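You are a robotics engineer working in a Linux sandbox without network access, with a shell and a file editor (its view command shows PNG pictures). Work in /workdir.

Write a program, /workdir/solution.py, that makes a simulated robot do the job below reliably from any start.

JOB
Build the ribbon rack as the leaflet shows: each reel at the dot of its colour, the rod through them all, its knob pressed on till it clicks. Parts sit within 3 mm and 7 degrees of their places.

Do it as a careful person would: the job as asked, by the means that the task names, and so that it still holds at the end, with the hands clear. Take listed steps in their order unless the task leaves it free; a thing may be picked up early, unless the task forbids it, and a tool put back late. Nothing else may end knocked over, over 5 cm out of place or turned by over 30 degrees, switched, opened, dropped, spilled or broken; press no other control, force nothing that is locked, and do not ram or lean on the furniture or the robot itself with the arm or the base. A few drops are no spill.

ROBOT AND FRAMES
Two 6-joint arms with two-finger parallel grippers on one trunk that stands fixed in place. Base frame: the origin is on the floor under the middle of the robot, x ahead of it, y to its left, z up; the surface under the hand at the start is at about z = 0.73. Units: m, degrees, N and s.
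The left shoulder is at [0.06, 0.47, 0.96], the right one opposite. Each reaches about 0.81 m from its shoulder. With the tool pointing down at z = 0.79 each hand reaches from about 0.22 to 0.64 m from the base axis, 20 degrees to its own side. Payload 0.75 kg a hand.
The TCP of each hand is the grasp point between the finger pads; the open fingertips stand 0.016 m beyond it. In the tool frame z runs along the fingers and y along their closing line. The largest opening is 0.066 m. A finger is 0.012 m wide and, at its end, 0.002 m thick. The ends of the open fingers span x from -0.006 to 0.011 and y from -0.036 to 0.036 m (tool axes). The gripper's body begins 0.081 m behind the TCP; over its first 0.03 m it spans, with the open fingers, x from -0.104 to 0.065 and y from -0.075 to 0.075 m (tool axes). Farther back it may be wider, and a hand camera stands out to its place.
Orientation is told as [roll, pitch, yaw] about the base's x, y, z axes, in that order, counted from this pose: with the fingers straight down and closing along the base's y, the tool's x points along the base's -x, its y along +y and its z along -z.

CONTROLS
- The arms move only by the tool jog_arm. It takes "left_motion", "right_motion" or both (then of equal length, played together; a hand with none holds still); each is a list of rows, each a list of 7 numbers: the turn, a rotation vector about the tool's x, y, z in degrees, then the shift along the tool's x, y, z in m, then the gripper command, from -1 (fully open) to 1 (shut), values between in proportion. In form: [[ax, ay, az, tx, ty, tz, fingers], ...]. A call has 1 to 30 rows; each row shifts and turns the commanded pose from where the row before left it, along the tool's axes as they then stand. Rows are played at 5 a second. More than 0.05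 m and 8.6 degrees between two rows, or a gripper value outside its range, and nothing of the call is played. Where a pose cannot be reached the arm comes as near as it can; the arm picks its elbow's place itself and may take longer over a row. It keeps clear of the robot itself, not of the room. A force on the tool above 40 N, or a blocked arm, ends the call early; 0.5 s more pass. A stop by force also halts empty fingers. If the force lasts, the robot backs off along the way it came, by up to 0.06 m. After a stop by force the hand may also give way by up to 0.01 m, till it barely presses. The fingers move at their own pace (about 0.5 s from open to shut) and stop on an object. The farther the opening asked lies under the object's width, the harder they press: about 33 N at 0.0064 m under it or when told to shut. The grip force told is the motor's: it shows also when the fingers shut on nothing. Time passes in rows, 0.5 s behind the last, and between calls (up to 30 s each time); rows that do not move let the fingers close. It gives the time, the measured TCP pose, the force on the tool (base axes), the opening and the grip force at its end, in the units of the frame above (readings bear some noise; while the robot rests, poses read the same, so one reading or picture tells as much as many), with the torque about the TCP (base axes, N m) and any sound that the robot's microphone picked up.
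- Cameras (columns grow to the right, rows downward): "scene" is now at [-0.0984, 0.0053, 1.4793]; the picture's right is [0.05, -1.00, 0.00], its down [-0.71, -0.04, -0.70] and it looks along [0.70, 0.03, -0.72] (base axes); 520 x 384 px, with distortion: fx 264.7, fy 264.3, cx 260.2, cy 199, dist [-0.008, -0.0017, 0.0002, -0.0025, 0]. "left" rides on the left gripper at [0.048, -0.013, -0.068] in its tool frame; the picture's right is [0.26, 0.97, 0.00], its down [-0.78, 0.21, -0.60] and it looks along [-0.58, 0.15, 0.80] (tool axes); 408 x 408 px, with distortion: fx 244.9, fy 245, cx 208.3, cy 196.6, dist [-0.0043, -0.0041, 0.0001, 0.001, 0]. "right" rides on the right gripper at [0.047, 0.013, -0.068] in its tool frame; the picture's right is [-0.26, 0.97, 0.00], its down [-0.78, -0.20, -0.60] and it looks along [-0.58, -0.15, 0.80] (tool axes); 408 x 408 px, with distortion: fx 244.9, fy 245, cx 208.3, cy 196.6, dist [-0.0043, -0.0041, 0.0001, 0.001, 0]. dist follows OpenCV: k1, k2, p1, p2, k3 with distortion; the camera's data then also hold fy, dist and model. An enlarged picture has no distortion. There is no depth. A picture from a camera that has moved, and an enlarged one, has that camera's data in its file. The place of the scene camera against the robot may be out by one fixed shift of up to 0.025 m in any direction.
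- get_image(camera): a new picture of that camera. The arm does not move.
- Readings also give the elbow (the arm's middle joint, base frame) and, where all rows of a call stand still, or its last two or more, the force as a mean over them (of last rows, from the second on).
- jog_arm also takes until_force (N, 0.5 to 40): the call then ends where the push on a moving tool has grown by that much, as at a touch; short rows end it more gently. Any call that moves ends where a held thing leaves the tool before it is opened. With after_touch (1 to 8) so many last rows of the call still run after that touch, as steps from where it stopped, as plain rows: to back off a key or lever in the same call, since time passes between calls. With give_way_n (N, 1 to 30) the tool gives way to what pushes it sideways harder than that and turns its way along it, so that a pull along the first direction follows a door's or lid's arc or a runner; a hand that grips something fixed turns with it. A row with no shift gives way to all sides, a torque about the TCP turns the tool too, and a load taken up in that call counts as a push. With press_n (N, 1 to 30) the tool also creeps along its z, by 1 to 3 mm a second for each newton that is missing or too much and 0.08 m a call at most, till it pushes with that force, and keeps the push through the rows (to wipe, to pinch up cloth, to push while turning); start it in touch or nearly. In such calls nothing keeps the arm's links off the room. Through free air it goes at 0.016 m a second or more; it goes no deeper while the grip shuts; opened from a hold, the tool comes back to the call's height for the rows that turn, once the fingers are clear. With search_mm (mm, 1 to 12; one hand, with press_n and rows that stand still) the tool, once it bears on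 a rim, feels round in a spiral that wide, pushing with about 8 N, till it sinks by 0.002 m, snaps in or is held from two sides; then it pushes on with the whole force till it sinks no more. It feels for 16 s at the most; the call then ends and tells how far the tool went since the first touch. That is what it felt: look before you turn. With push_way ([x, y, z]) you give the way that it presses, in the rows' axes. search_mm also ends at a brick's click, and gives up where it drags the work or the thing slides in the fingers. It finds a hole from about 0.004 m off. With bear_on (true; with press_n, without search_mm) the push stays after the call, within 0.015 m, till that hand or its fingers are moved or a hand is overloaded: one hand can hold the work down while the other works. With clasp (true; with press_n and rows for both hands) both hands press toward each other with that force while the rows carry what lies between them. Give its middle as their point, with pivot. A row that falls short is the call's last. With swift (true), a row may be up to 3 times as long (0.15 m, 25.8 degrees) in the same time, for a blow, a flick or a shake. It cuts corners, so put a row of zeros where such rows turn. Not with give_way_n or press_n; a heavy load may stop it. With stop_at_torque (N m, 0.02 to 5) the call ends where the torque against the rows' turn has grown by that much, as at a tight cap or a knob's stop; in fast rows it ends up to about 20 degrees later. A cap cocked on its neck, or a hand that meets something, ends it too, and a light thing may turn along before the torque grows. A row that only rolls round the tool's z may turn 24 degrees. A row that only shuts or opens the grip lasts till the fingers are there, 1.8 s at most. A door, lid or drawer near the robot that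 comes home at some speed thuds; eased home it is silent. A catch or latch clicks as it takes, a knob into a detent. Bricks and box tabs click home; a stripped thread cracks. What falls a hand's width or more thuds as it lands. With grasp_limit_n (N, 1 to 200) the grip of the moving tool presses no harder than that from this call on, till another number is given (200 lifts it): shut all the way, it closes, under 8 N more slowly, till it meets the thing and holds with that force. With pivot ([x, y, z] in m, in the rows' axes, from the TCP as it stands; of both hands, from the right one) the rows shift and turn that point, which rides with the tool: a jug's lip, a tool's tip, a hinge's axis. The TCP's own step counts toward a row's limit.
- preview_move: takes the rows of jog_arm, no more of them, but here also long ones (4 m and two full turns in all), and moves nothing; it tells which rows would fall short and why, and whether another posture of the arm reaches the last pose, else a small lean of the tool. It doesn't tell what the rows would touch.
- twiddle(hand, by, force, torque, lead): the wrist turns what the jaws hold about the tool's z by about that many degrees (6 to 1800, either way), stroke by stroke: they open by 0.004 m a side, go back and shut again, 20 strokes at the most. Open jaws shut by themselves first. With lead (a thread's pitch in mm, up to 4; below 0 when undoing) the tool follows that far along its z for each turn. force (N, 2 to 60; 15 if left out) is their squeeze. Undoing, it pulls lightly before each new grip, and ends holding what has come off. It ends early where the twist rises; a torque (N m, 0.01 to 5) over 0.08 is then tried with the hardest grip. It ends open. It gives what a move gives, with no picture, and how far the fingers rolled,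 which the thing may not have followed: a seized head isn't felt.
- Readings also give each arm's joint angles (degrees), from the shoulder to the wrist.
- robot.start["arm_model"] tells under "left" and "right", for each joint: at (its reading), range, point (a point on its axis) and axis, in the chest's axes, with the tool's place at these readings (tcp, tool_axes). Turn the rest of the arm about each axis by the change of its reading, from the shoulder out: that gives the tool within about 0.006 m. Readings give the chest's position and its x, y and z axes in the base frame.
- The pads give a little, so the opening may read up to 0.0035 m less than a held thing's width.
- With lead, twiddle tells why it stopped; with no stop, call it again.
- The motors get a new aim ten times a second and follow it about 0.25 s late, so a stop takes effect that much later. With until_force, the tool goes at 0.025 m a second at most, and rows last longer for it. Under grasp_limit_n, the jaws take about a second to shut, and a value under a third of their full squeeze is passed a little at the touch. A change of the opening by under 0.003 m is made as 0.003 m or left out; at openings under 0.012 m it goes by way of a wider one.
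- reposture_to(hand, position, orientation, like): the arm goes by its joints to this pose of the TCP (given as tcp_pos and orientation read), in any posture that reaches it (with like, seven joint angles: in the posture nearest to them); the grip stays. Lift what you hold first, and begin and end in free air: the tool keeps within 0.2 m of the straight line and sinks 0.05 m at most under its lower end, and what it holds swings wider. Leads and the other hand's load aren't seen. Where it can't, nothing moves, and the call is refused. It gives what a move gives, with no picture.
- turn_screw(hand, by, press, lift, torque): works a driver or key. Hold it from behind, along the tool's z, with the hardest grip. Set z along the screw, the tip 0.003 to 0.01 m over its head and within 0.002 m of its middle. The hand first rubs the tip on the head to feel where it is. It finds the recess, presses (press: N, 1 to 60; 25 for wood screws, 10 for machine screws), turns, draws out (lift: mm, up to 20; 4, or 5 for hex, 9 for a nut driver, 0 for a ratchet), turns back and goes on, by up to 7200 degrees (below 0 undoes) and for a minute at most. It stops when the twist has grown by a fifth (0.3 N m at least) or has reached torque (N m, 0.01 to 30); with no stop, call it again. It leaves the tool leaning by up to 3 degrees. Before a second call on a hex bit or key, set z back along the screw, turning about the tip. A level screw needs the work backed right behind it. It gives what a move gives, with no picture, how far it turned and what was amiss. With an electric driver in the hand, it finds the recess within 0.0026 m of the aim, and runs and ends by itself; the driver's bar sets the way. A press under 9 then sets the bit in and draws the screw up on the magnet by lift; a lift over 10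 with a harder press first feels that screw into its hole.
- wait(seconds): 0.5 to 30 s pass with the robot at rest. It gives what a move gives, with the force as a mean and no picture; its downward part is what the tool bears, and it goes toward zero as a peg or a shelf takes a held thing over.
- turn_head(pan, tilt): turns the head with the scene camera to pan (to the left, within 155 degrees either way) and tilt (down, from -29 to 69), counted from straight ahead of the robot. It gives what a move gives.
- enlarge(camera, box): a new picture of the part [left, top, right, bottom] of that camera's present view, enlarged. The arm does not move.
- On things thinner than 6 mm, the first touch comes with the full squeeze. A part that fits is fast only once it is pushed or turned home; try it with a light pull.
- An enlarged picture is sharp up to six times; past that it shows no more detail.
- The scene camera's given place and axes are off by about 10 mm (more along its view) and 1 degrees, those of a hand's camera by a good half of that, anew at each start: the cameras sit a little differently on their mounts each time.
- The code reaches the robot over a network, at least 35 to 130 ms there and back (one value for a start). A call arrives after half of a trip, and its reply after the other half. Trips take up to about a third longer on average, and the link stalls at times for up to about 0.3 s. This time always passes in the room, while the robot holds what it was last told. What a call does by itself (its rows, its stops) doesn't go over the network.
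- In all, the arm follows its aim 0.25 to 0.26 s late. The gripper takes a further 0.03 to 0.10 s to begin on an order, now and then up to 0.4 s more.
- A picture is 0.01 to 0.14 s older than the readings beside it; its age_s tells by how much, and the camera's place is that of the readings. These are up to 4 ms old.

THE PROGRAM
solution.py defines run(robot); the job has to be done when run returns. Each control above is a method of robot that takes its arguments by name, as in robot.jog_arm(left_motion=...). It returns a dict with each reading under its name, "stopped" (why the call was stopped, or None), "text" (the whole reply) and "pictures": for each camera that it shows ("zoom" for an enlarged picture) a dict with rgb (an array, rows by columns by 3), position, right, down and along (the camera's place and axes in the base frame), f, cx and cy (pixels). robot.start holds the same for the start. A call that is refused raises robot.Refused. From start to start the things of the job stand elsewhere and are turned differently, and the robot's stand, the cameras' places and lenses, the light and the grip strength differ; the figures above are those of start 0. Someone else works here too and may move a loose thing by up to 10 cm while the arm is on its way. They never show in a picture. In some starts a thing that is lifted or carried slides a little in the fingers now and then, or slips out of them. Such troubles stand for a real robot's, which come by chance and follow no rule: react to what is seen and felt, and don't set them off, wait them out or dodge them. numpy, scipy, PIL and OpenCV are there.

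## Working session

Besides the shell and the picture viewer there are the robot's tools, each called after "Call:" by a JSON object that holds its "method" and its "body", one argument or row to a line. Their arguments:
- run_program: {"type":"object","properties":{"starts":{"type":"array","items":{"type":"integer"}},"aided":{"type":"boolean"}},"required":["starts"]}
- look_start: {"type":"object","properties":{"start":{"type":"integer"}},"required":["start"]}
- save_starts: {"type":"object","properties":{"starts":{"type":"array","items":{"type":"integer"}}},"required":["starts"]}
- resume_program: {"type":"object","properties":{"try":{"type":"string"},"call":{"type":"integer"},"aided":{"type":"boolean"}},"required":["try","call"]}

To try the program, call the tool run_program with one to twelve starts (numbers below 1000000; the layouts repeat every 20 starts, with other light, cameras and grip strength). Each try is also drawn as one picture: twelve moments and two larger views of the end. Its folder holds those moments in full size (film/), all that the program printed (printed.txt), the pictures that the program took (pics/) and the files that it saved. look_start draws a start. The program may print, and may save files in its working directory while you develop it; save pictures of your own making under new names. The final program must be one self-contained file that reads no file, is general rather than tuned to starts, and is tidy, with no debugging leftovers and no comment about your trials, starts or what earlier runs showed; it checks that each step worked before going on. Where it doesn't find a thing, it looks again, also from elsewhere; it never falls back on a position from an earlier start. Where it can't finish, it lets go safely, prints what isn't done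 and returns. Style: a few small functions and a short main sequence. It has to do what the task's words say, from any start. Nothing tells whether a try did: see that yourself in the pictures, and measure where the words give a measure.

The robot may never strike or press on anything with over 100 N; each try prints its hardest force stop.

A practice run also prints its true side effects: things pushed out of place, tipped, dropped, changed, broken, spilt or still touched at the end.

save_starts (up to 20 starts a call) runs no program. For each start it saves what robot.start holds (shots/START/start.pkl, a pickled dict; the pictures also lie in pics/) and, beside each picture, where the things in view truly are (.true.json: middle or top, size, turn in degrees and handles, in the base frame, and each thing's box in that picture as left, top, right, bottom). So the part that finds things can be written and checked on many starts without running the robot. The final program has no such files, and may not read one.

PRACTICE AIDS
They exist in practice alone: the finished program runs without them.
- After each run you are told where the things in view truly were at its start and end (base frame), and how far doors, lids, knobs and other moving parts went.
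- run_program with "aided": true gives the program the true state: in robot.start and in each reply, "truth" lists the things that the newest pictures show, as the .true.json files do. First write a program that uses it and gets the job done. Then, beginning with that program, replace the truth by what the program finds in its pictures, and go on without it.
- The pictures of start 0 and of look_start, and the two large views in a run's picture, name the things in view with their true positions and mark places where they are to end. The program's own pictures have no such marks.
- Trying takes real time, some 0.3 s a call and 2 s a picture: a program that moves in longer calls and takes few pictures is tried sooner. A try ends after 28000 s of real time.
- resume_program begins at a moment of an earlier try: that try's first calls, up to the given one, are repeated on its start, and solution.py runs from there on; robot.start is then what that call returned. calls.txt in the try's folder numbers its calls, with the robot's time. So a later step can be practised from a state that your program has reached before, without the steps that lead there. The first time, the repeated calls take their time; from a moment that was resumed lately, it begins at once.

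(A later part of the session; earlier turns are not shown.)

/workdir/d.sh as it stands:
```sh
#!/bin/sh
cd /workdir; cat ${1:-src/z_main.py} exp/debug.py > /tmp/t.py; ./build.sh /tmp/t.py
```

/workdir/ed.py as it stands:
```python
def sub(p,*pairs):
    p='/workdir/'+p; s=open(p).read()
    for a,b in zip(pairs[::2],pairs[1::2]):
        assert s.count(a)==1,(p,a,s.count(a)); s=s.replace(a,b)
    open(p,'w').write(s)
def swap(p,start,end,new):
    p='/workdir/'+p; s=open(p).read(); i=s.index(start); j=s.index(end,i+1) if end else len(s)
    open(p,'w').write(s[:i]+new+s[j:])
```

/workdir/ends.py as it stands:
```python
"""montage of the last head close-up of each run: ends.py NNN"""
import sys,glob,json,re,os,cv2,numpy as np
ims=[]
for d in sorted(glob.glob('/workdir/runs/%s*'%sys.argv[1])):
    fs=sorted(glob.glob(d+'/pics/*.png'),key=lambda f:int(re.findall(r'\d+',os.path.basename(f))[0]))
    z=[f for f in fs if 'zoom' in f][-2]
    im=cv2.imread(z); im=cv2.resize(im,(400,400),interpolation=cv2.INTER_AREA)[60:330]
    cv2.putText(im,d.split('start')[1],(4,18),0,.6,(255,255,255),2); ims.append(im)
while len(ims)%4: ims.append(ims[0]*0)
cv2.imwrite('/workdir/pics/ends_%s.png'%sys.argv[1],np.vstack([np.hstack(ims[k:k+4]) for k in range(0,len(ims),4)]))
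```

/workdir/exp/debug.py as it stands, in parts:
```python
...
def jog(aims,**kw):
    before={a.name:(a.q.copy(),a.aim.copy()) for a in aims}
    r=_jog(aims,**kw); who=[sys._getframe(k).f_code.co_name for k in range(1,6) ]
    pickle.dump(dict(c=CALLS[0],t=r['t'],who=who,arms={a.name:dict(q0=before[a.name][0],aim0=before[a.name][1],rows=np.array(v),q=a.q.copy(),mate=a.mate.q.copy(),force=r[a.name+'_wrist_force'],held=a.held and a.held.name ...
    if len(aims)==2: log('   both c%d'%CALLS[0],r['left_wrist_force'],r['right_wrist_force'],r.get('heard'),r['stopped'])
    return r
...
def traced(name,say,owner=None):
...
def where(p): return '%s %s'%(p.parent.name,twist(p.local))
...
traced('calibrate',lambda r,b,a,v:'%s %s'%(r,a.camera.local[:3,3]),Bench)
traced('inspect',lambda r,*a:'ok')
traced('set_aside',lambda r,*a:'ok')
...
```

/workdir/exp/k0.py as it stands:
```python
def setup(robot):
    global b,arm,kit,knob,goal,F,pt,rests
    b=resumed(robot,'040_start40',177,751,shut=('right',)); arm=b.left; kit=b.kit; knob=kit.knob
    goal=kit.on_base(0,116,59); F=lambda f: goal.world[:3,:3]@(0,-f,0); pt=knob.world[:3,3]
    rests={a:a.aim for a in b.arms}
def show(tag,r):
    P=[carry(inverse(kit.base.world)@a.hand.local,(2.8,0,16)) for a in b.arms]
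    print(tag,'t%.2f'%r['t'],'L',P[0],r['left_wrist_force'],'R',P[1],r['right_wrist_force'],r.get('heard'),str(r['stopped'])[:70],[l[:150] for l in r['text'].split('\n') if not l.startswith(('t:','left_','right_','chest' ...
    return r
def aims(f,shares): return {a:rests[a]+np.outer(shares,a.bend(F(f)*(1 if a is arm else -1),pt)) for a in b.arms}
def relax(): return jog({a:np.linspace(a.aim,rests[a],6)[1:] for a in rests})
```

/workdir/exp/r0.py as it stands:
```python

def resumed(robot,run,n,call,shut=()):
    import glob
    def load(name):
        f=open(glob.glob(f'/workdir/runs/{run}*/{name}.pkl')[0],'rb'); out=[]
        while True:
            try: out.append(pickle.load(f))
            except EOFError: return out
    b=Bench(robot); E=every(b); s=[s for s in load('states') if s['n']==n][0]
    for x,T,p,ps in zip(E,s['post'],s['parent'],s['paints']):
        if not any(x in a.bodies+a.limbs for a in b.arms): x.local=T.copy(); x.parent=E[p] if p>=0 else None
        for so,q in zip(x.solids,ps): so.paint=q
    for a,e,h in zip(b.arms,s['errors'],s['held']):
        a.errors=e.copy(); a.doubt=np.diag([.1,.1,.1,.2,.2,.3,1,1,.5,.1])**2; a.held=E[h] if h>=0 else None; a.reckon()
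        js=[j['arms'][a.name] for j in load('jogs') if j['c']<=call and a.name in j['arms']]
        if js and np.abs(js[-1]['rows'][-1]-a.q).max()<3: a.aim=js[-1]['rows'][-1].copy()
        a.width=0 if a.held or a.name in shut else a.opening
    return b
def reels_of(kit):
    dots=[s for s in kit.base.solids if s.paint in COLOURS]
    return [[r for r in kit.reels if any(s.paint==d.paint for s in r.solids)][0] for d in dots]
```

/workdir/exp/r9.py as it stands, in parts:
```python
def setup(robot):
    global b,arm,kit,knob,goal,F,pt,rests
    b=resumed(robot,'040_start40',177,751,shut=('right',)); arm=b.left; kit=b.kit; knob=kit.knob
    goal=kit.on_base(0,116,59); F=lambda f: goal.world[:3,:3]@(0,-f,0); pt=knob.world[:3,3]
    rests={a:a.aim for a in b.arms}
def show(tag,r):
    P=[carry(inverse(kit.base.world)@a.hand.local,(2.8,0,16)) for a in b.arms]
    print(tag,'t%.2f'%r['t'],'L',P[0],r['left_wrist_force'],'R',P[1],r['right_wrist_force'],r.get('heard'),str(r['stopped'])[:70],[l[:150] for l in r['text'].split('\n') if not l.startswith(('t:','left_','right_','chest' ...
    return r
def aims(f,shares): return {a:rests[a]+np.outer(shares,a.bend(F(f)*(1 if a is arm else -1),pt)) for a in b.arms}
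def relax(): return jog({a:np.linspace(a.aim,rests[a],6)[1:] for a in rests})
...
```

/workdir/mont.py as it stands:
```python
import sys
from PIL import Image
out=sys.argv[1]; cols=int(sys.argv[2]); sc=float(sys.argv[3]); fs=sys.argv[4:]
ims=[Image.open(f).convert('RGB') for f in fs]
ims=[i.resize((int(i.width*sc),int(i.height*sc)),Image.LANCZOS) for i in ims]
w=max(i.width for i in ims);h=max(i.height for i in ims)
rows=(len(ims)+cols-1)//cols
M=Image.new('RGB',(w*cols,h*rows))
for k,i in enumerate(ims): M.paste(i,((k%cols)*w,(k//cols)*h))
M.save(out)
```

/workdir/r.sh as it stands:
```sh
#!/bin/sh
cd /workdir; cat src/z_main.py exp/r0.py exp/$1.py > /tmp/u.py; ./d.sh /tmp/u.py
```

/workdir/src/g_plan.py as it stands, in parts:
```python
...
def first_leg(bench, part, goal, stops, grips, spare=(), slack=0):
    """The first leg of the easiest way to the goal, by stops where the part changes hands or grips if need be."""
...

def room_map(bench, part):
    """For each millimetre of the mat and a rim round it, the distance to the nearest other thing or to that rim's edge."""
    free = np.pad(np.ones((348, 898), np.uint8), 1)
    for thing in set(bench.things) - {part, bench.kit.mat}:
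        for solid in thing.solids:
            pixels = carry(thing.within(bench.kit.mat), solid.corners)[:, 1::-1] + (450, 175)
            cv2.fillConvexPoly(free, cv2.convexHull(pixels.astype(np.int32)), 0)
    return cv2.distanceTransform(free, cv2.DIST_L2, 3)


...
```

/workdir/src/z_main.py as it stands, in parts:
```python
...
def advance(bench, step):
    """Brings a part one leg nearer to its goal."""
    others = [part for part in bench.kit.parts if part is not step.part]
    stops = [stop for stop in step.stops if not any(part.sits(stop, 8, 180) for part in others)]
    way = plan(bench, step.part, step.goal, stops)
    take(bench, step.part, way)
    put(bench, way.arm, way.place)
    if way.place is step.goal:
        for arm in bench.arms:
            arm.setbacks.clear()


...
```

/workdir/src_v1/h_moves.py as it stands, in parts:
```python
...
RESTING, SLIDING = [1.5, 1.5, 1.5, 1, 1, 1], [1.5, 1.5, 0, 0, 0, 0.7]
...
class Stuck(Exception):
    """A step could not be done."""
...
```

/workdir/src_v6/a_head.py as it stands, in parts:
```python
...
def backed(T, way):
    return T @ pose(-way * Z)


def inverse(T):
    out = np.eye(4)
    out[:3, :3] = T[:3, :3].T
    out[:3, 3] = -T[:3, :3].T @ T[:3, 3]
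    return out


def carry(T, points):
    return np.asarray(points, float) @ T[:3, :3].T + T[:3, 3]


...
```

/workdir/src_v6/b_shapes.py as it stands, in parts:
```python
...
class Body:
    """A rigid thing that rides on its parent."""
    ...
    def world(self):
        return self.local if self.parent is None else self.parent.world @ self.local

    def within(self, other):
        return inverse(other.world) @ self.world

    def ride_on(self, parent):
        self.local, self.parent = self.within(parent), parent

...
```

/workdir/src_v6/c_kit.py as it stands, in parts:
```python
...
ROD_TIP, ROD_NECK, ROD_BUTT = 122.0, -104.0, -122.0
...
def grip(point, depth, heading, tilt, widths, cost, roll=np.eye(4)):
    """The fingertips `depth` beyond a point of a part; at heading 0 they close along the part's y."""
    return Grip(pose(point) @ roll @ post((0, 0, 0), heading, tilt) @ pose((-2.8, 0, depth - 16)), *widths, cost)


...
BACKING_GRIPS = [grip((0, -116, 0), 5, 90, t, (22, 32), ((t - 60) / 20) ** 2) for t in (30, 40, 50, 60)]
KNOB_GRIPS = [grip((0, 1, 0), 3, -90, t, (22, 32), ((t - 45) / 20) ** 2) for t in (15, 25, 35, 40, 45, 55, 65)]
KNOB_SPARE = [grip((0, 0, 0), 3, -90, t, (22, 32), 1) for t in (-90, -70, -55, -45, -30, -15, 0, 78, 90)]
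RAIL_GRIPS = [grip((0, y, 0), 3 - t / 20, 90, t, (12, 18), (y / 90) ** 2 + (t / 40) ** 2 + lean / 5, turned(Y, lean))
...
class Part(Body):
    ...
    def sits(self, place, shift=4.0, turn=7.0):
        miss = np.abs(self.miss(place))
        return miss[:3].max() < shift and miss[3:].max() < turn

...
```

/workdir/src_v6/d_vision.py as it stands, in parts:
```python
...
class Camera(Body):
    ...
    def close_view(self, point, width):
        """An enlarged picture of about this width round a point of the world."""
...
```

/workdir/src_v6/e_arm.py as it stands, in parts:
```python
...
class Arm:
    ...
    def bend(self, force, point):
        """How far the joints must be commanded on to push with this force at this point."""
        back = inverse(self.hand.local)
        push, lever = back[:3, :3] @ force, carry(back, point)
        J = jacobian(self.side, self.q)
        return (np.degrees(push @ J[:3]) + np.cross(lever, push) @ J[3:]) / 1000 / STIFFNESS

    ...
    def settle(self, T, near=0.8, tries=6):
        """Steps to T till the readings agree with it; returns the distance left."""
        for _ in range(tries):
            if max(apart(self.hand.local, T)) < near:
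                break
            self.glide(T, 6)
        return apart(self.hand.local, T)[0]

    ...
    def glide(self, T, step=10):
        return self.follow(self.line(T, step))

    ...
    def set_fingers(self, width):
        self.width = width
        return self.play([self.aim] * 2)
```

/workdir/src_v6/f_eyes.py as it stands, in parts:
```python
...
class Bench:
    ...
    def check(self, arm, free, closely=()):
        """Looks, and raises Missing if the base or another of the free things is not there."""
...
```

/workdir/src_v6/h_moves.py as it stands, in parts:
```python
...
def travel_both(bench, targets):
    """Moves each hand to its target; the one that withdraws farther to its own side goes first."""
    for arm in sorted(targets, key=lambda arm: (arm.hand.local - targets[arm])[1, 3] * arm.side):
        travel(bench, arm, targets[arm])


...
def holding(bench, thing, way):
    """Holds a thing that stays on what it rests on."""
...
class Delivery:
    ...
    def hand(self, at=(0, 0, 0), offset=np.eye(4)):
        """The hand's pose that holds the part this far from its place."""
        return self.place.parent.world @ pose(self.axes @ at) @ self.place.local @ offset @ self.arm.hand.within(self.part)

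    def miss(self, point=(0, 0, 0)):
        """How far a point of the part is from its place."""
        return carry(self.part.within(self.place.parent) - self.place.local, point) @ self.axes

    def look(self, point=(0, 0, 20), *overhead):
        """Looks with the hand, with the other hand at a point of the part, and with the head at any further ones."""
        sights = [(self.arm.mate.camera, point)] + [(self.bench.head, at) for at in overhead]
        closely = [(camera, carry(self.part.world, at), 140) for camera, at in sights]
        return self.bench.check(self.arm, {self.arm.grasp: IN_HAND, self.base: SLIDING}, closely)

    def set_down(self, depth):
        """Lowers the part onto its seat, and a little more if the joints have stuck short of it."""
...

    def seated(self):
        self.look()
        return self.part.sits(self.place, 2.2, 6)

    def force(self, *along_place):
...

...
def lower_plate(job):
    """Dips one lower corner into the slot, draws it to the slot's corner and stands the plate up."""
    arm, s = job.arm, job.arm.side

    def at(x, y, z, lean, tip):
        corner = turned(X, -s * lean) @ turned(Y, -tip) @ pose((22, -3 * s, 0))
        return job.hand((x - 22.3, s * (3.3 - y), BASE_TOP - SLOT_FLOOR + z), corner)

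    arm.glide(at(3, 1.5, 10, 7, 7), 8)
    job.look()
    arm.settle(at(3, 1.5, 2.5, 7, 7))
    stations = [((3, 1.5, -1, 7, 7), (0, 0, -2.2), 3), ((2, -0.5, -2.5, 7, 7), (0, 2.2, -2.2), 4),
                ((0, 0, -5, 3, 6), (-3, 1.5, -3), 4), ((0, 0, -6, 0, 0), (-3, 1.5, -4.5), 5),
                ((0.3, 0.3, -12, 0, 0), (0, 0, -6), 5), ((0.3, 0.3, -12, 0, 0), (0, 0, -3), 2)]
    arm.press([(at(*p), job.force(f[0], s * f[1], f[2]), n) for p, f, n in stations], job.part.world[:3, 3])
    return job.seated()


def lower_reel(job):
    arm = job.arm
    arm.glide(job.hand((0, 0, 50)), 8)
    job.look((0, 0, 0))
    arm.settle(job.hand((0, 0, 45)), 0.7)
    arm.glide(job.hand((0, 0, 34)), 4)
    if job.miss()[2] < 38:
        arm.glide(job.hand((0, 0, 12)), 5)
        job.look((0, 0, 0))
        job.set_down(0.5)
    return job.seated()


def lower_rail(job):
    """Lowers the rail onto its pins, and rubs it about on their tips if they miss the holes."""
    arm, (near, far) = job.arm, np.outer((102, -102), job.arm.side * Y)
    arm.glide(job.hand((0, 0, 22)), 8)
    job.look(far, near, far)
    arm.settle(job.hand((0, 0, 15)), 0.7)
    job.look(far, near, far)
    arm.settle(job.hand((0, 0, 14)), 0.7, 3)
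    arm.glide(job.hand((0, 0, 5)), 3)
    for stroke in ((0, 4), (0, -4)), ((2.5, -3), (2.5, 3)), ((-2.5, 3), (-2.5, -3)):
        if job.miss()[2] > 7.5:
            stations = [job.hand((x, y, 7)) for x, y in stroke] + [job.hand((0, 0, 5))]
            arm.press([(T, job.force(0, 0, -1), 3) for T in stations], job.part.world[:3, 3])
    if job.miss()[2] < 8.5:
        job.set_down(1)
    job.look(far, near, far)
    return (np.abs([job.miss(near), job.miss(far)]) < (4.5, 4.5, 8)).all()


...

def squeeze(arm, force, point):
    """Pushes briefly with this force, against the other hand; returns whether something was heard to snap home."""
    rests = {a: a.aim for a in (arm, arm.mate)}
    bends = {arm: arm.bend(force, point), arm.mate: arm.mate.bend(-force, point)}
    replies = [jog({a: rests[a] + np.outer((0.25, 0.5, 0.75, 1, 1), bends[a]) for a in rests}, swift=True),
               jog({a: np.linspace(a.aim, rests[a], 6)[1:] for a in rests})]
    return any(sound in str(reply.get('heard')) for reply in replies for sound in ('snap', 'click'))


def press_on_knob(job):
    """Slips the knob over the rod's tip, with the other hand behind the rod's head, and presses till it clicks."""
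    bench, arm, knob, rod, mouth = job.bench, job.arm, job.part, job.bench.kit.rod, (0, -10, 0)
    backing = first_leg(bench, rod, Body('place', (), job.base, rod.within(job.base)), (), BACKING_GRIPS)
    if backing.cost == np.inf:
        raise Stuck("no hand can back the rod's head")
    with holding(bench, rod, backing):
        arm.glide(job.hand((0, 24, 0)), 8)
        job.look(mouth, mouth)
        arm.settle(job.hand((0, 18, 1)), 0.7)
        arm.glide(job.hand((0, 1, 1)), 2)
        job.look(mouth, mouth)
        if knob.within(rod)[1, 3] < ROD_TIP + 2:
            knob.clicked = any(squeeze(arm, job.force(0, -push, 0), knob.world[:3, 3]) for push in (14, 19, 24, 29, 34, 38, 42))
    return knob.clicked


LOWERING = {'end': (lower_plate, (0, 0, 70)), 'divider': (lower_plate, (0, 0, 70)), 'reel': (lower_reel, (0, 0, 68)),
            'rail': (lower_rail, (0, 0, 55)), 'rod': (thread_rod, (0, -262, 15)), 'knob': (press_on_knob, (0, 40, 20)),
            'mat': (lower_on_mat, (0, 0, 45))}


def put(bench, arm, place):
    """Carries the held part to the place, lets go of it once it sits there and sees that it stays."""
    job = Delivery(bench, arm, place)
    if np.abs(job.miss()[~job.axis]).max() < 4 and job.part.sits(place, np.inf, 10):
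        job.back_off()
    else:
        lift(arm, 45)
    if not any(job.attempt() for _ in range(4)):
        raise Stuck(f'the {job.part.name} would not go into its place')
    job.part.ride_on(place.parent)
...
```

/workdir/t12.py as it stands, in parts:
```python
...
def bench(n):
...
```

View /workdir/pics/k43.png

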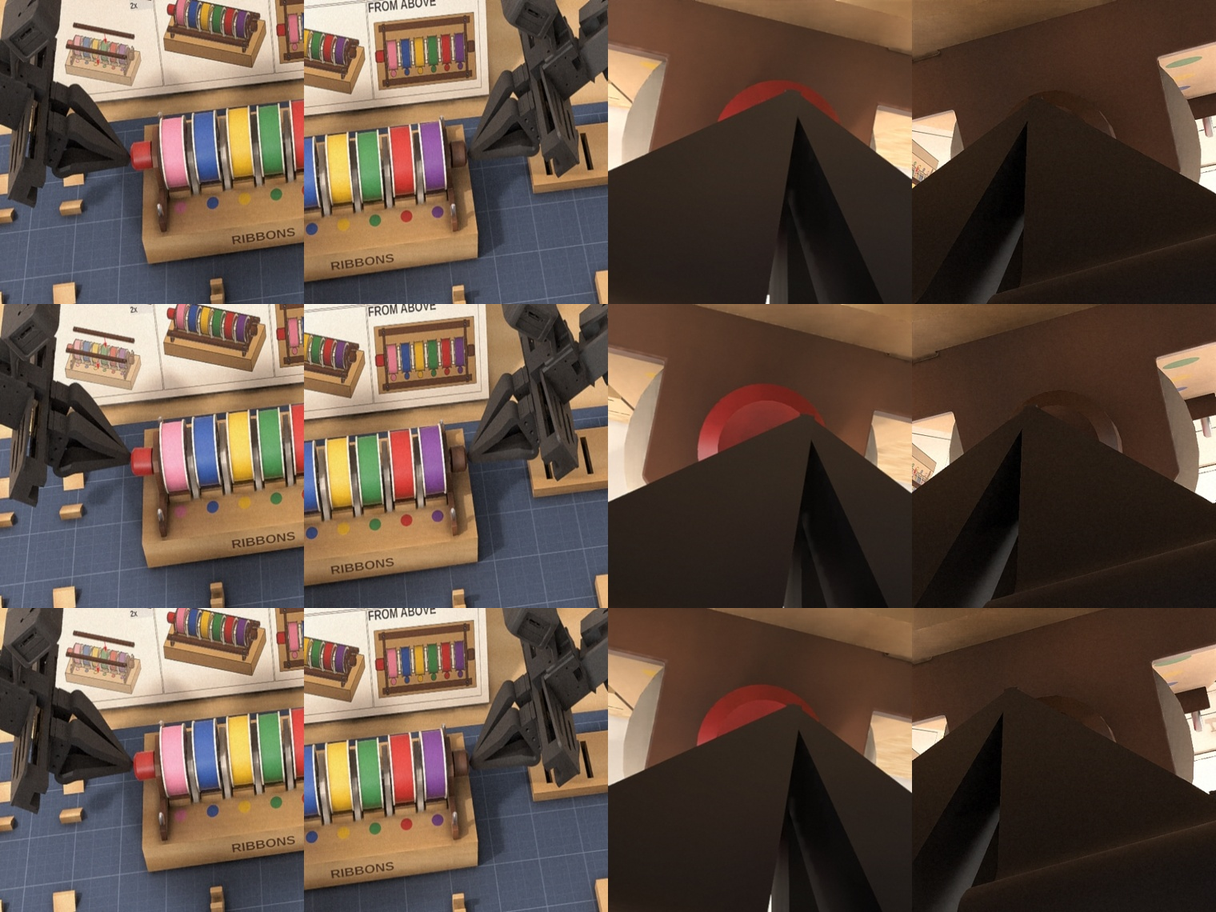

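```bash
cd /workdir && python3 - <<'E'
from ed import *
sub('src/c_kit.py',"KNOB_SPARE = [","""HEAD_PUSHES = [grip((0, ROD_BUTT - 3, -3), 0, 90, t, (0, 0), ((t - 55) / 15) ** 2) for t in (40, 48, 55, 62)]
KNOB_PUSHES = [grip((0, 14.5, -3), 0, -90, t, (0, 0), ((t - 55) / 15) ** 2) for t in (40, 48, 55, 62)]
KNOB_SPARE = [""")
sub('src/g_plan.py',"def room_map(","""def on_the_spot(bench, part, grips):
    \"\"\"The easiest of these grips on a part that stays where it is.\"\"\"
    way = first_leg(bench, part, Body('place', (), part.parent, part.local), (), grips)
    if way.cost == np.inf:
        raise Stuck(f'no hand can get at the {part.name}')
    return way


def room_map(""")
swap('src/h_moves.py','def squeeze(','LOWERING = {','''def squeeze(arm, force, point):
    """Pushes briefly with this force, against the other hand; returns whether something was heard to snap home."""
    rests = {a: a.aim for a in (arm, arm.mate)}
    bends = {arm: arm.bend(force, point), arm.mate: arm.mate.bend(-force, point)}
    replies = [jog({a: rests[a] + np.outer((0.25, 0.5, 0.75, 1, 1), bends[a]) for a in rests}, swift=True),
               jog({a: np.linspace(a.aim, rests[a], 6)[1:] for a in rests})]
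    return any(sound in str(reply.get('heard')) for reply in replies for sound in ('snap', 'click'))


def slip_on_knob(job):
    """Slips the knob over the rod's tip as far as it goes lightly, while the other hand holds the rod's head."""
    arm, knob, rod, mouth = job.arm, job.part, job.bench.kit.rod, (0, -10, 0)
    with holding(job.bench, rod, on_the_spot(job.bench, rod, BACKING_GRIPS)):
        arm.glide(job.hand((0, 24, 0)), 8)
        job.look(mouth, mouth)
        arm.settle(job.hand((0, 18, 1)), 0.7)
        arm.glide(job.hand((0, 1, 1)), 2)
        job.look(mouth, mouth)
        if knob.within(rod)[1, 3] > ROD_TIP + 2:
            return False
        knob.clicked = squeeze(arm, job.force(0, -14, 0), knob.world[:3, 3])
    return True


def press_home(bench):
    """Sets shut fingertips on the rod's head and on the knob and presses them together, ever harder till it clicks."""
    base, rod, knob = bench.kit.base, bench.kit.rod, bench.kit.knob
    ways = {rod: on_the_spot(bench, rod, HEAD_PUSHES), knob: on_the_spot(bench, knob, KNOB_PUSHES)}

    def target(part, short):
        return backed(part.world @ ways[part].turn @ ways[part].grip.pose, short)

    travel_both(bench, {way.arm: target(part, 30) for part, way in ways.items()})
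    for push in 20, 27, 33, 38, 43, 48:
        for part, way in ways.items():
            bench.check(way.arm, {base: SLIDING, knob: RESTING}, [(bench.head, knob.world[:3, 3], 140)])
            way.arm.set_fingers(0)
            way.arm.settle(target(part, 6))
            way.arm.glide(target(part, 0), 2)
        knob.clicked = squeeze(ways[knob].arm, -push * rod.world[:3, 1], knob.world[:3, 3])
        for part, way in ways.items():
            way.arm.glide(target(part, 30), 6)
            way.arm.set_fingers(40)
        if knob.clicked:
            return
    raise Stuck('the knob would not click')


''')
sub('src/h_moves.py',"(press_on_knob, (0, 40, 20))","(slip_on_knob, (0, 40, 20))")
sub('src/z_main.py',"""    others = [part for part in bench.kit.parts if part is not step.part]
""","""    if step.part is bench.kit.knob and step.part.sits(step.goal, 9, 15):
        return press_home(bench)
    others = [part for part in bench.kit.parts if part is not step.part]
""")
sub('exp/debug.py',"traced('inspect'","traced('press_home',lambda r,b:'ok %s'%where(b.kit.knob))\ntraced('inspect'")
E
cat exp/k0.py > exp/r9.py; cat >> exp/r9.py <<'E'
def pics(tag):
    ims=[c.close_view(carry(kit.base.world,(0,y,60)),60).rgb for c,y in ((b.head,110),(b.head,-110),(b.left.camera,110),(b.right.camera,-110))]
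    cv2.imwrite('k_%s.jpg'%tag,np.hstack([cv2.resize(i,(380,380)) for i in ims]).clip(0,255).astype(np.uint8)[...,::-1])
_sq=squeeze
def squeeze(a,f,p):
    P=lambda:[carry(inverse(kit.base.world)@a.hand.local,(2.8,0,16)) for a in b.arms]
    p0=P(); r=_sq(a,f,p); print(round(np.linalg.norm(f)),r,*p0,'->',*P()); pics(round(np.linalg.norm(f))); return False
def run(robot):
    setup(robot); knob.ride_on(kit.base); arm.held=None
    for a in b.right,b.left: a.set_fingers(32); a.glide(backed(a.hand.local,32),6)
    try: press_home(b)
    except Stuck as e: print(e)
E
./r.sh r9
```

```text
(no output)
```

Call:
{"method": "resume_program", "body": {
  "try": "040_start40",
  "call": 751
}}

```text
start 40: the program ran to its end; ended at 1214 s after 158 calls; force stops 0; side effects: none; picture: runs/044_start40/film.png
truly, at the start (base frame, m): ribbon rack base middle [0.581, 0.029, 0.759], turned -94.0 degrees; rack end middle [0.402, -0.253, 0.766], turned -90.0 degrees; rack end middle [0.401, -0.343, 0.766], turned -90.0 degrees; rack divider middle [0.567, -0.204, 0.766], turned -90.0 degrees; rack divider middle [0.567, -0.252, 0.766], turned -90.0 degrees; rack divider middle [0.566, -0.3, 0.766], turned -90.0 degrees; rack divider middle [0.566, -0.348, 0.766], turned -90.0 degrees; rack divider middle [0.566, -0.396, 0.766], turned -90.0 degrees; ribbon reel middle [0.435, 0.302, 0.767], turned 0.0 degrees; ribbon reel middle [0.56, 0.226, 0.767], turned 0.0 degrees; ribbon reel middle [0.436, 0.377, 0.767], turned 0.0 degrees; ribbon reel middle [0.561, 0.376, 0.767], turned 0.0 degrees; ribbon reel middle [0.435, 0.227, 0.767], turned 0.0 degrees; ribbon reel middle [0.56, 0.301, 0.767], turned 0.0 degrees; reel rod middle [0.423, -0.004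, 0.755], turned 180.0 degrees; guide rail middle [0.376, -0.003, 0.75], turned -90.0 degrees
truly, at the end (base frame, m): ribbon rack base middle [0.534, 0.015, 0.759], turned -90.0 degrees; rack end middle [0.534, 0.117, 0.786], turned -90.0 degrees; rack end middle [0.534, -0.087, 0.786], turned 91.0 degrees; rack divider middle [0.534, 0.083, 0.786], turned -90.0 degrees; rack divider middle [0.534, 0.049, 0.786], turned -90.0 degrees; rack divider middle [0.534, 0.016, 0.786], turned -90.0 degrees; rack divider middle [0.534, -0.019, 0.786], turned -90.0 degrees; rack divider middle [0.534, -0.052, 0.786], turned -90.0 degrees; ribbon reel middle [0.533, 0.1, 0.799], turned 0.0 degrees; ribbon reel middle [0.535, 0.067, 0.799], turned 0.0 degrees; ribbon reel middle [0.535, 0.031, 0.799], turned 0.0 degrees; ribbon reel middle [0.533, -0.001, 0.799], turned 0.0 degrees; ribbon reel middle [0.535, -0.035, 0.799], turned 0.0 degrees; ribbon reel middle [0.535, -0.07, 0.799], turned 0.0 degrees; reel rod middle [0.534, 0.014, 0.798], turned -180.0 degrees; guide rail middle [0.376, -0.003, 0.75], turned -90.0 degrees
20 False [  1.7 132.8  55.8] [   0.1 -126.4   55.6] -> [  3.0 132.9  55.5] [   1.5 -126.0   55.9]
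27 False [  0.5 133.5  56.5] [   0.6 -125.9   57.3] -> [  1.1 133.3  56.6] [   3.4 -125.9   58.1]
33 True [ -1.8 133.0  55.3] [   0.7 -126.4   56.8] -> [  0.4 131.5  55.7] [   2.0 -127.3   55.6]
38 False [ -1.4 131.8  55.5] [   1.9 -126.4   57.0] -> [ -1.1 131.8  53.9] [   2.9 -126.4   56.7]
43 False [ -1.8 131.9  55.6] [  -0.1 -126.1   54.7] -> [ -2.7 131.6  52.8] [  -1.1 -127.7   50.7]
48 False [ -0.7 131.6  56.2] [   0.8 -126.4   55.8] -> [ -0.6 131.2  55.2] [   1.6 -127.4   55.0]
the knob would not click
```

```bash
cd /workdir && cut -c1-150 runs/044_start40/log.txt | tail -22; python3 mont.py pics/k44.png 1 0.7 runs/044_start40/k_20.jpg runs/044_start40/k_38.jpg runs/044_start40/k_48.jpg
```

```text
  s005 c56 press_home r 0.86 | hand 0.2/0.1 | base 0.2/0.0 (0.97 345) | knob 0.3/0.1 (0.81 32)
  s006 c65 press_home l 0.87 | hand 0.2/0.1 | base 0.1/0.0 (0.96 352) | knob 0.1/0.1 (0.93 72)
   TEXT 71 heard: snap | stopped in row 5 (left hand): the arm was blocked (hand on something outside); the commanded pose is now the measured one
   both c71 [1.8, 0.8, -0.5] [-0.4, -1.7, 0.2] snap stopped in row 5 (left hand): the arm was blocked (hand on something outside); the commanded pose 
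   both c72 [0.4, -0.5, -0.4] [-0.8, -0.9, 0.6] None None
  s007 c82 press_home r 0.87 | hand 0.3/0.1 | base 0.1/0.0 (0.97 347) | knob 0.9/0.1 (0.85 27)
  s008 c91 press_home l 0.88 | hand 0.3/0.0 | base 0.1/0.0 (0.96 345) | knob 0.5/0.2 (0.98 60)
   TEXT 98 stopped in row 5 (right hand): the arm was blocked (hand on something outside); the commanded pose is now the measured one
   both c98 [0.5, -0.8, -0.1] [-0.5, -0.5, -0.3] None stopped in row 5 (right hand): the arm was blocked (hand on something outside); the commanded po
   both c99 [-1.3, 0.4, 1.4] [-1.1, -0.9, 0.1] None None
  s009 c109 press_home r 0.86 | hand 0.2/0.1 | base 0.1/0.0 (0.96 342) | knob 0.5/0.1 (0.87 30)
  s010 c118 press_home l 0.88 | hand 0.3/0.1 | base 0.1/0.0 (0.96 346) | knob 0.1/0.2 (0.95 66)
   TEXT 127 stopped in row 5 (right hand): the arm was blocked (hand on something outside); the commanded pose is now the measured one
   both c127 [-0.2, 0.5, 0.1] [0.7, -0.4, -0.8] None stopped in row 5 (right hand): the arm was blocked (hand on something outside); the commanded pos
   both c128 [-1.6, 0.4, 0.3] [0.2, -1.1, 0.5] None None
  s011 c138 press_home r 0.87 | hand 0.1/0.0 | base 0.1/0.0 (0.96 356) | knob 0.2/0.0 (0.93 30)
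  s012 c145 press_home l 0.88 | hand 0.4/0.0 | base 0.1/0.0 (0.96 344) | knob 0.1/0.1 (0.97 70)
   TEXT 149 stopped in row 5 (right hand): the arm was blocked (hand on something outside); the commanded pose is now the measured one
   both c149 [-0.2, -0.1, -0.3] [-1.7, -0.7, -0.4] None stopped in row 5 (right hand): the arm was blocked (hand on something outside); the commanded 
   both c150 [-2.9, 1.5, 1.2] [-1.4, -0.9, 0.5] None None
!! press_home c158 243s Stuck the knob would not click
END c158 243s
```

View /workdir/pics/k44.png

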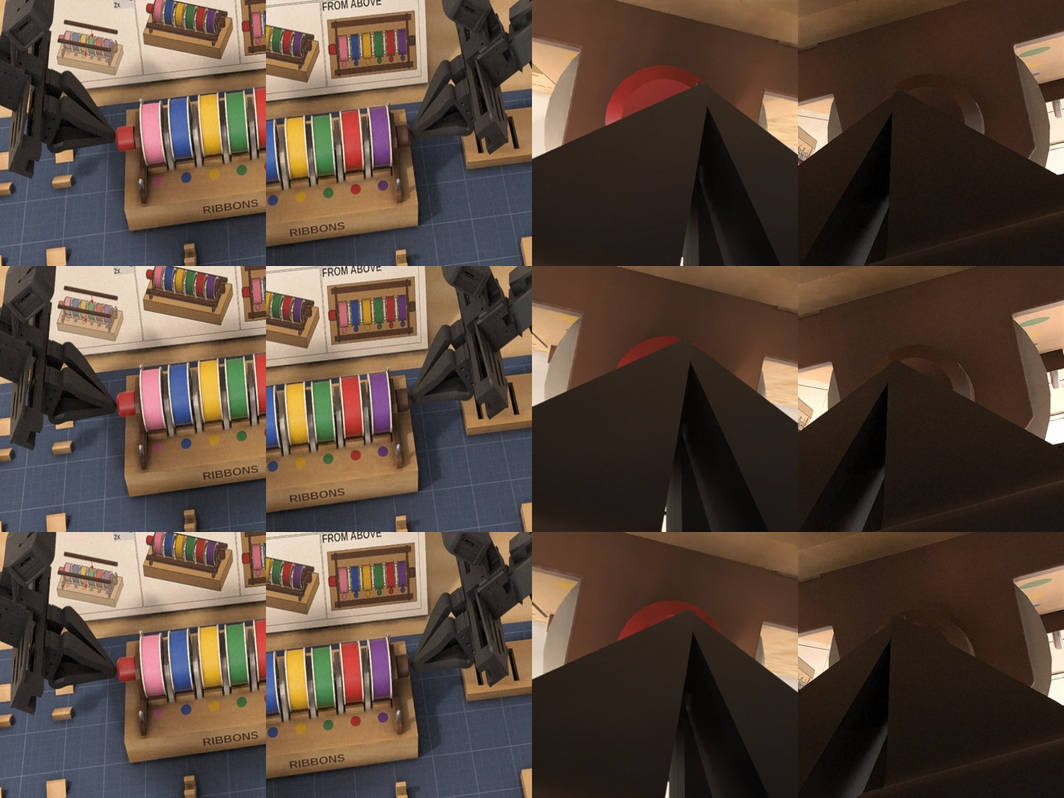

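```bash
cd /workdir && cat exp/k0.py > exp/r9.py; cat >> exp/r9.py <<'E'
L=[(30,(.8,1,1,1)),(40,(.8,1,1,1)),(44,(.7,1,1,1)),(48,(.7,1,1,1)),(54,(.6,1,1,1))]
def squeeze(a,f,p):
    global rests
    if not L: return True
    f,sh=L.pop(0); rests={a:a.aim for a in b.arms}
    r=show(f,jog(aims(f,sh),swift=True)); print(r['stopped']); relax(); return 'force' in str(r['stopped'])
def run(robot):
    setup(robot); knob.ride_on(kit.base); arm.held=None
    for a in b.right,b.left: a.set_fingers(32); a.glide(backed(a.hand.local,32),6)
    try: press_home(b)
    except Stuck as e: print(e)
E
./r.sh r9
```

```text
(no output)
```

Call:
{"method": "resume_program", "body": {
  "try": "040_start40",
  "call": 751
}}

```text
start 40: the program ran to its end; ended at 1233 s after 150 calls; force stops 0; side effects: none; picture: runs/045_start40/film.png
truly, at the start (base frame, m): ribbon rack base middle [0.581, 0.029, 0.759], turned -94.0 degrees; rack end middle [0.402, -0.253, 0.766], turned -90.0 degrees; rack end middle [0.401, -0.343, 0.766], turned -90.0 degrees; rack divider middle [0.567, -0.204, 0.766], turned -90.0 degrees; rack divider middle [0.567, -0.252, 0.766], turned -90.0 degrees; rack divider middle [0.566, -0.3, 0.766], turned -90.0 degrees; rack divider middle [0.566, -0.348, 0.766], turned -90.0 degrees; rack divider middle [0.566, -0.396, 0.766], turned -90.0 degrees; ribbon reel middle [0.435, 0.302, 0.767], turned 0.0 degrees; ribbon reel middle [0.56, 0.226, 0.767], turned 0.0 degrees; ribbon reel middle [0.436, 0.377, 0.767], turned 0.0 degrees; ribbon reel middle [0.561, 0.376, 0.767], turned 0.0 degrees; ribbon reel middle [0.435, 0.227, 0.767], turned 0.0 degrees; ribbon reel middle [0.56, 0.301, 0.767], turned 0.0 degrees; reel rod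 middle [0.423, -0.004, 0.755], turned 180.0 degrees; guide rail middle [0.376, -0.003, 0.75], turned -90.0 degrees
truly, at the end (base frame, m): ribbon rack base middle [0.522, 0.014, 0.759], turned -91.0 degrees; rack end middle [0.524, 0.116, 0.786], turned -91.0 degrees; rack end middle [0.52, -0.088, 0.786], turned 89.0 degrees; rack divider middle [0.523, 0.082, 0.786], turned -91.0 degrees; rack divider middle [0.522, 0.047, 0.786], turned -91.0 degrees; rack divider middle [0.522, 0.014, 0.786], turned -91.0 degrees; rack divider middle [0.521, -0.02, 0.786], turned -91.0 degrees; rack divider middle [0.521, -0.053, 0.786], turned -91.0 degrees; ribbon reel middle [0.523, 0.097, 0.799], turned -1.0 degrees; ribbon reel middle [0.524, 0.062, 0.799], turned -1.0 degrees; ribbon reel middle [0.522, 0.03, 0.799], turned -1.0 degrees; ribbon reel middle [0.522, -0.002, 0.799], turned -1.0 degrees; ribbon reel middle [0.522, -0.036, 0.799], turned -1.0 degrees; ribbon reel middle [0.522, -0.069, 0.799], turned -1.0 degrees; reel rod middle [0.521, 0.013, 0.798], turned 179.0 degrees; guide rail middle [0.376, -0.003, 0.75], turned -90.0 degrees
30 t1073.10 L [  2.8 131.6  59.4] [0.8, 1.3, -0.1] R [   2.3 -125.8   56.5] [-1.3, -1.3, 0.0] snap stopped in row 4 (left hand): the arm was blocked (hand on something o ['heard: snap']
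stopped in row 4 (left hand): the arm was blocked (hand on something outside); the commanded pose is now the measured one
40 t1104.60 L [  4.2 132.5  58.6] [1.9, -0.1, -0.5] R [   0.3 -125.1   55.8] [-0.6, -0.4, 0.6] None stopped in row 4 (left hand): the arm was blocked (hand on something o []
stopped in row 4 (left hand): the arm was blocked (hand on something outside); the commanded pose is now the measured one
44 t1132.60 L [  0.6 113.5  68.6] [0.8, -0.4, 0.6] R [   0.3 -119.4   62.7] [1.3, 0.2, -0.3] None stopped in row 4 (left hand): the arm was blocked (hand on something o []
stopped in row 4 (left hand): the arm was blocked (hand on something outside); the commanded pose is now the measured one
48 t1166.10 L [ -2.2 130.2  57.1] [1.2, -0.1, -0.8] R [   2.3 -128.6   59.9] [-1.5, -0.4, 0.7] None stopped in row 4 (right hand): the arm was blocked (hand on something  []
stopped in row 4 (right hand): the arm was blocked (hand on something outside); the commanded pose is now the measured one
54 t1193.10 L [ -5.1 124.9  56.0] [-1.3, 0.0, -0.1] R [  -3.7 -109.2   68.6] [-1.8, 4.3, 7.2] None stopped in row 4 (right hand): the arm was blocked (hand on something  []
stopped in row 4 (right hand): the arm was blocked (hand on something outside); the commanded pose is now the measured one
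```

```bash
cd /workdir && python3 - <<'E'
from ed import *
swap('src/h_moves.py','def lower_reel(','def lower_rail(','''def lower_reel(job):
    """Feeds the reel down between two plates into its cradle, where it centres itself."""
    arm = job.arm
    arm.glide(job.hand((0, 0, 50)), 8)
    job.look((0, 0, 0))
    for _ in range(3):
        arm.settle(job.hand((0, 0, 45)), 0.7)
        arm.glide(job.hand((0, 0, 34)), 4)
        if job.miss()[2] > 38 and abs(job.miss()[1]) < 1.5:
            arm.glide(job.hand((0, 0, 34)), 4)
        if job.miss()[2] < 38:
            arm.glide(job.hand((0, 0, 12)), 5)
            job.look((0, 0, 0))
            job.set_down(0.5)
            break
    return job.seated(3.5)


''')
sub('src/h_moves.py',"""    def seated(self):
        self.look()
        return self.part.sits(self.place, 2.2, 6)""","""    def seated(self, within):
        self.look()
        return self.part.sits(self.place, within, 6)""","    return job.seated()\n","    return job.seated(2.2)\n")
E
./d.sh
```

```text
(no output)
```

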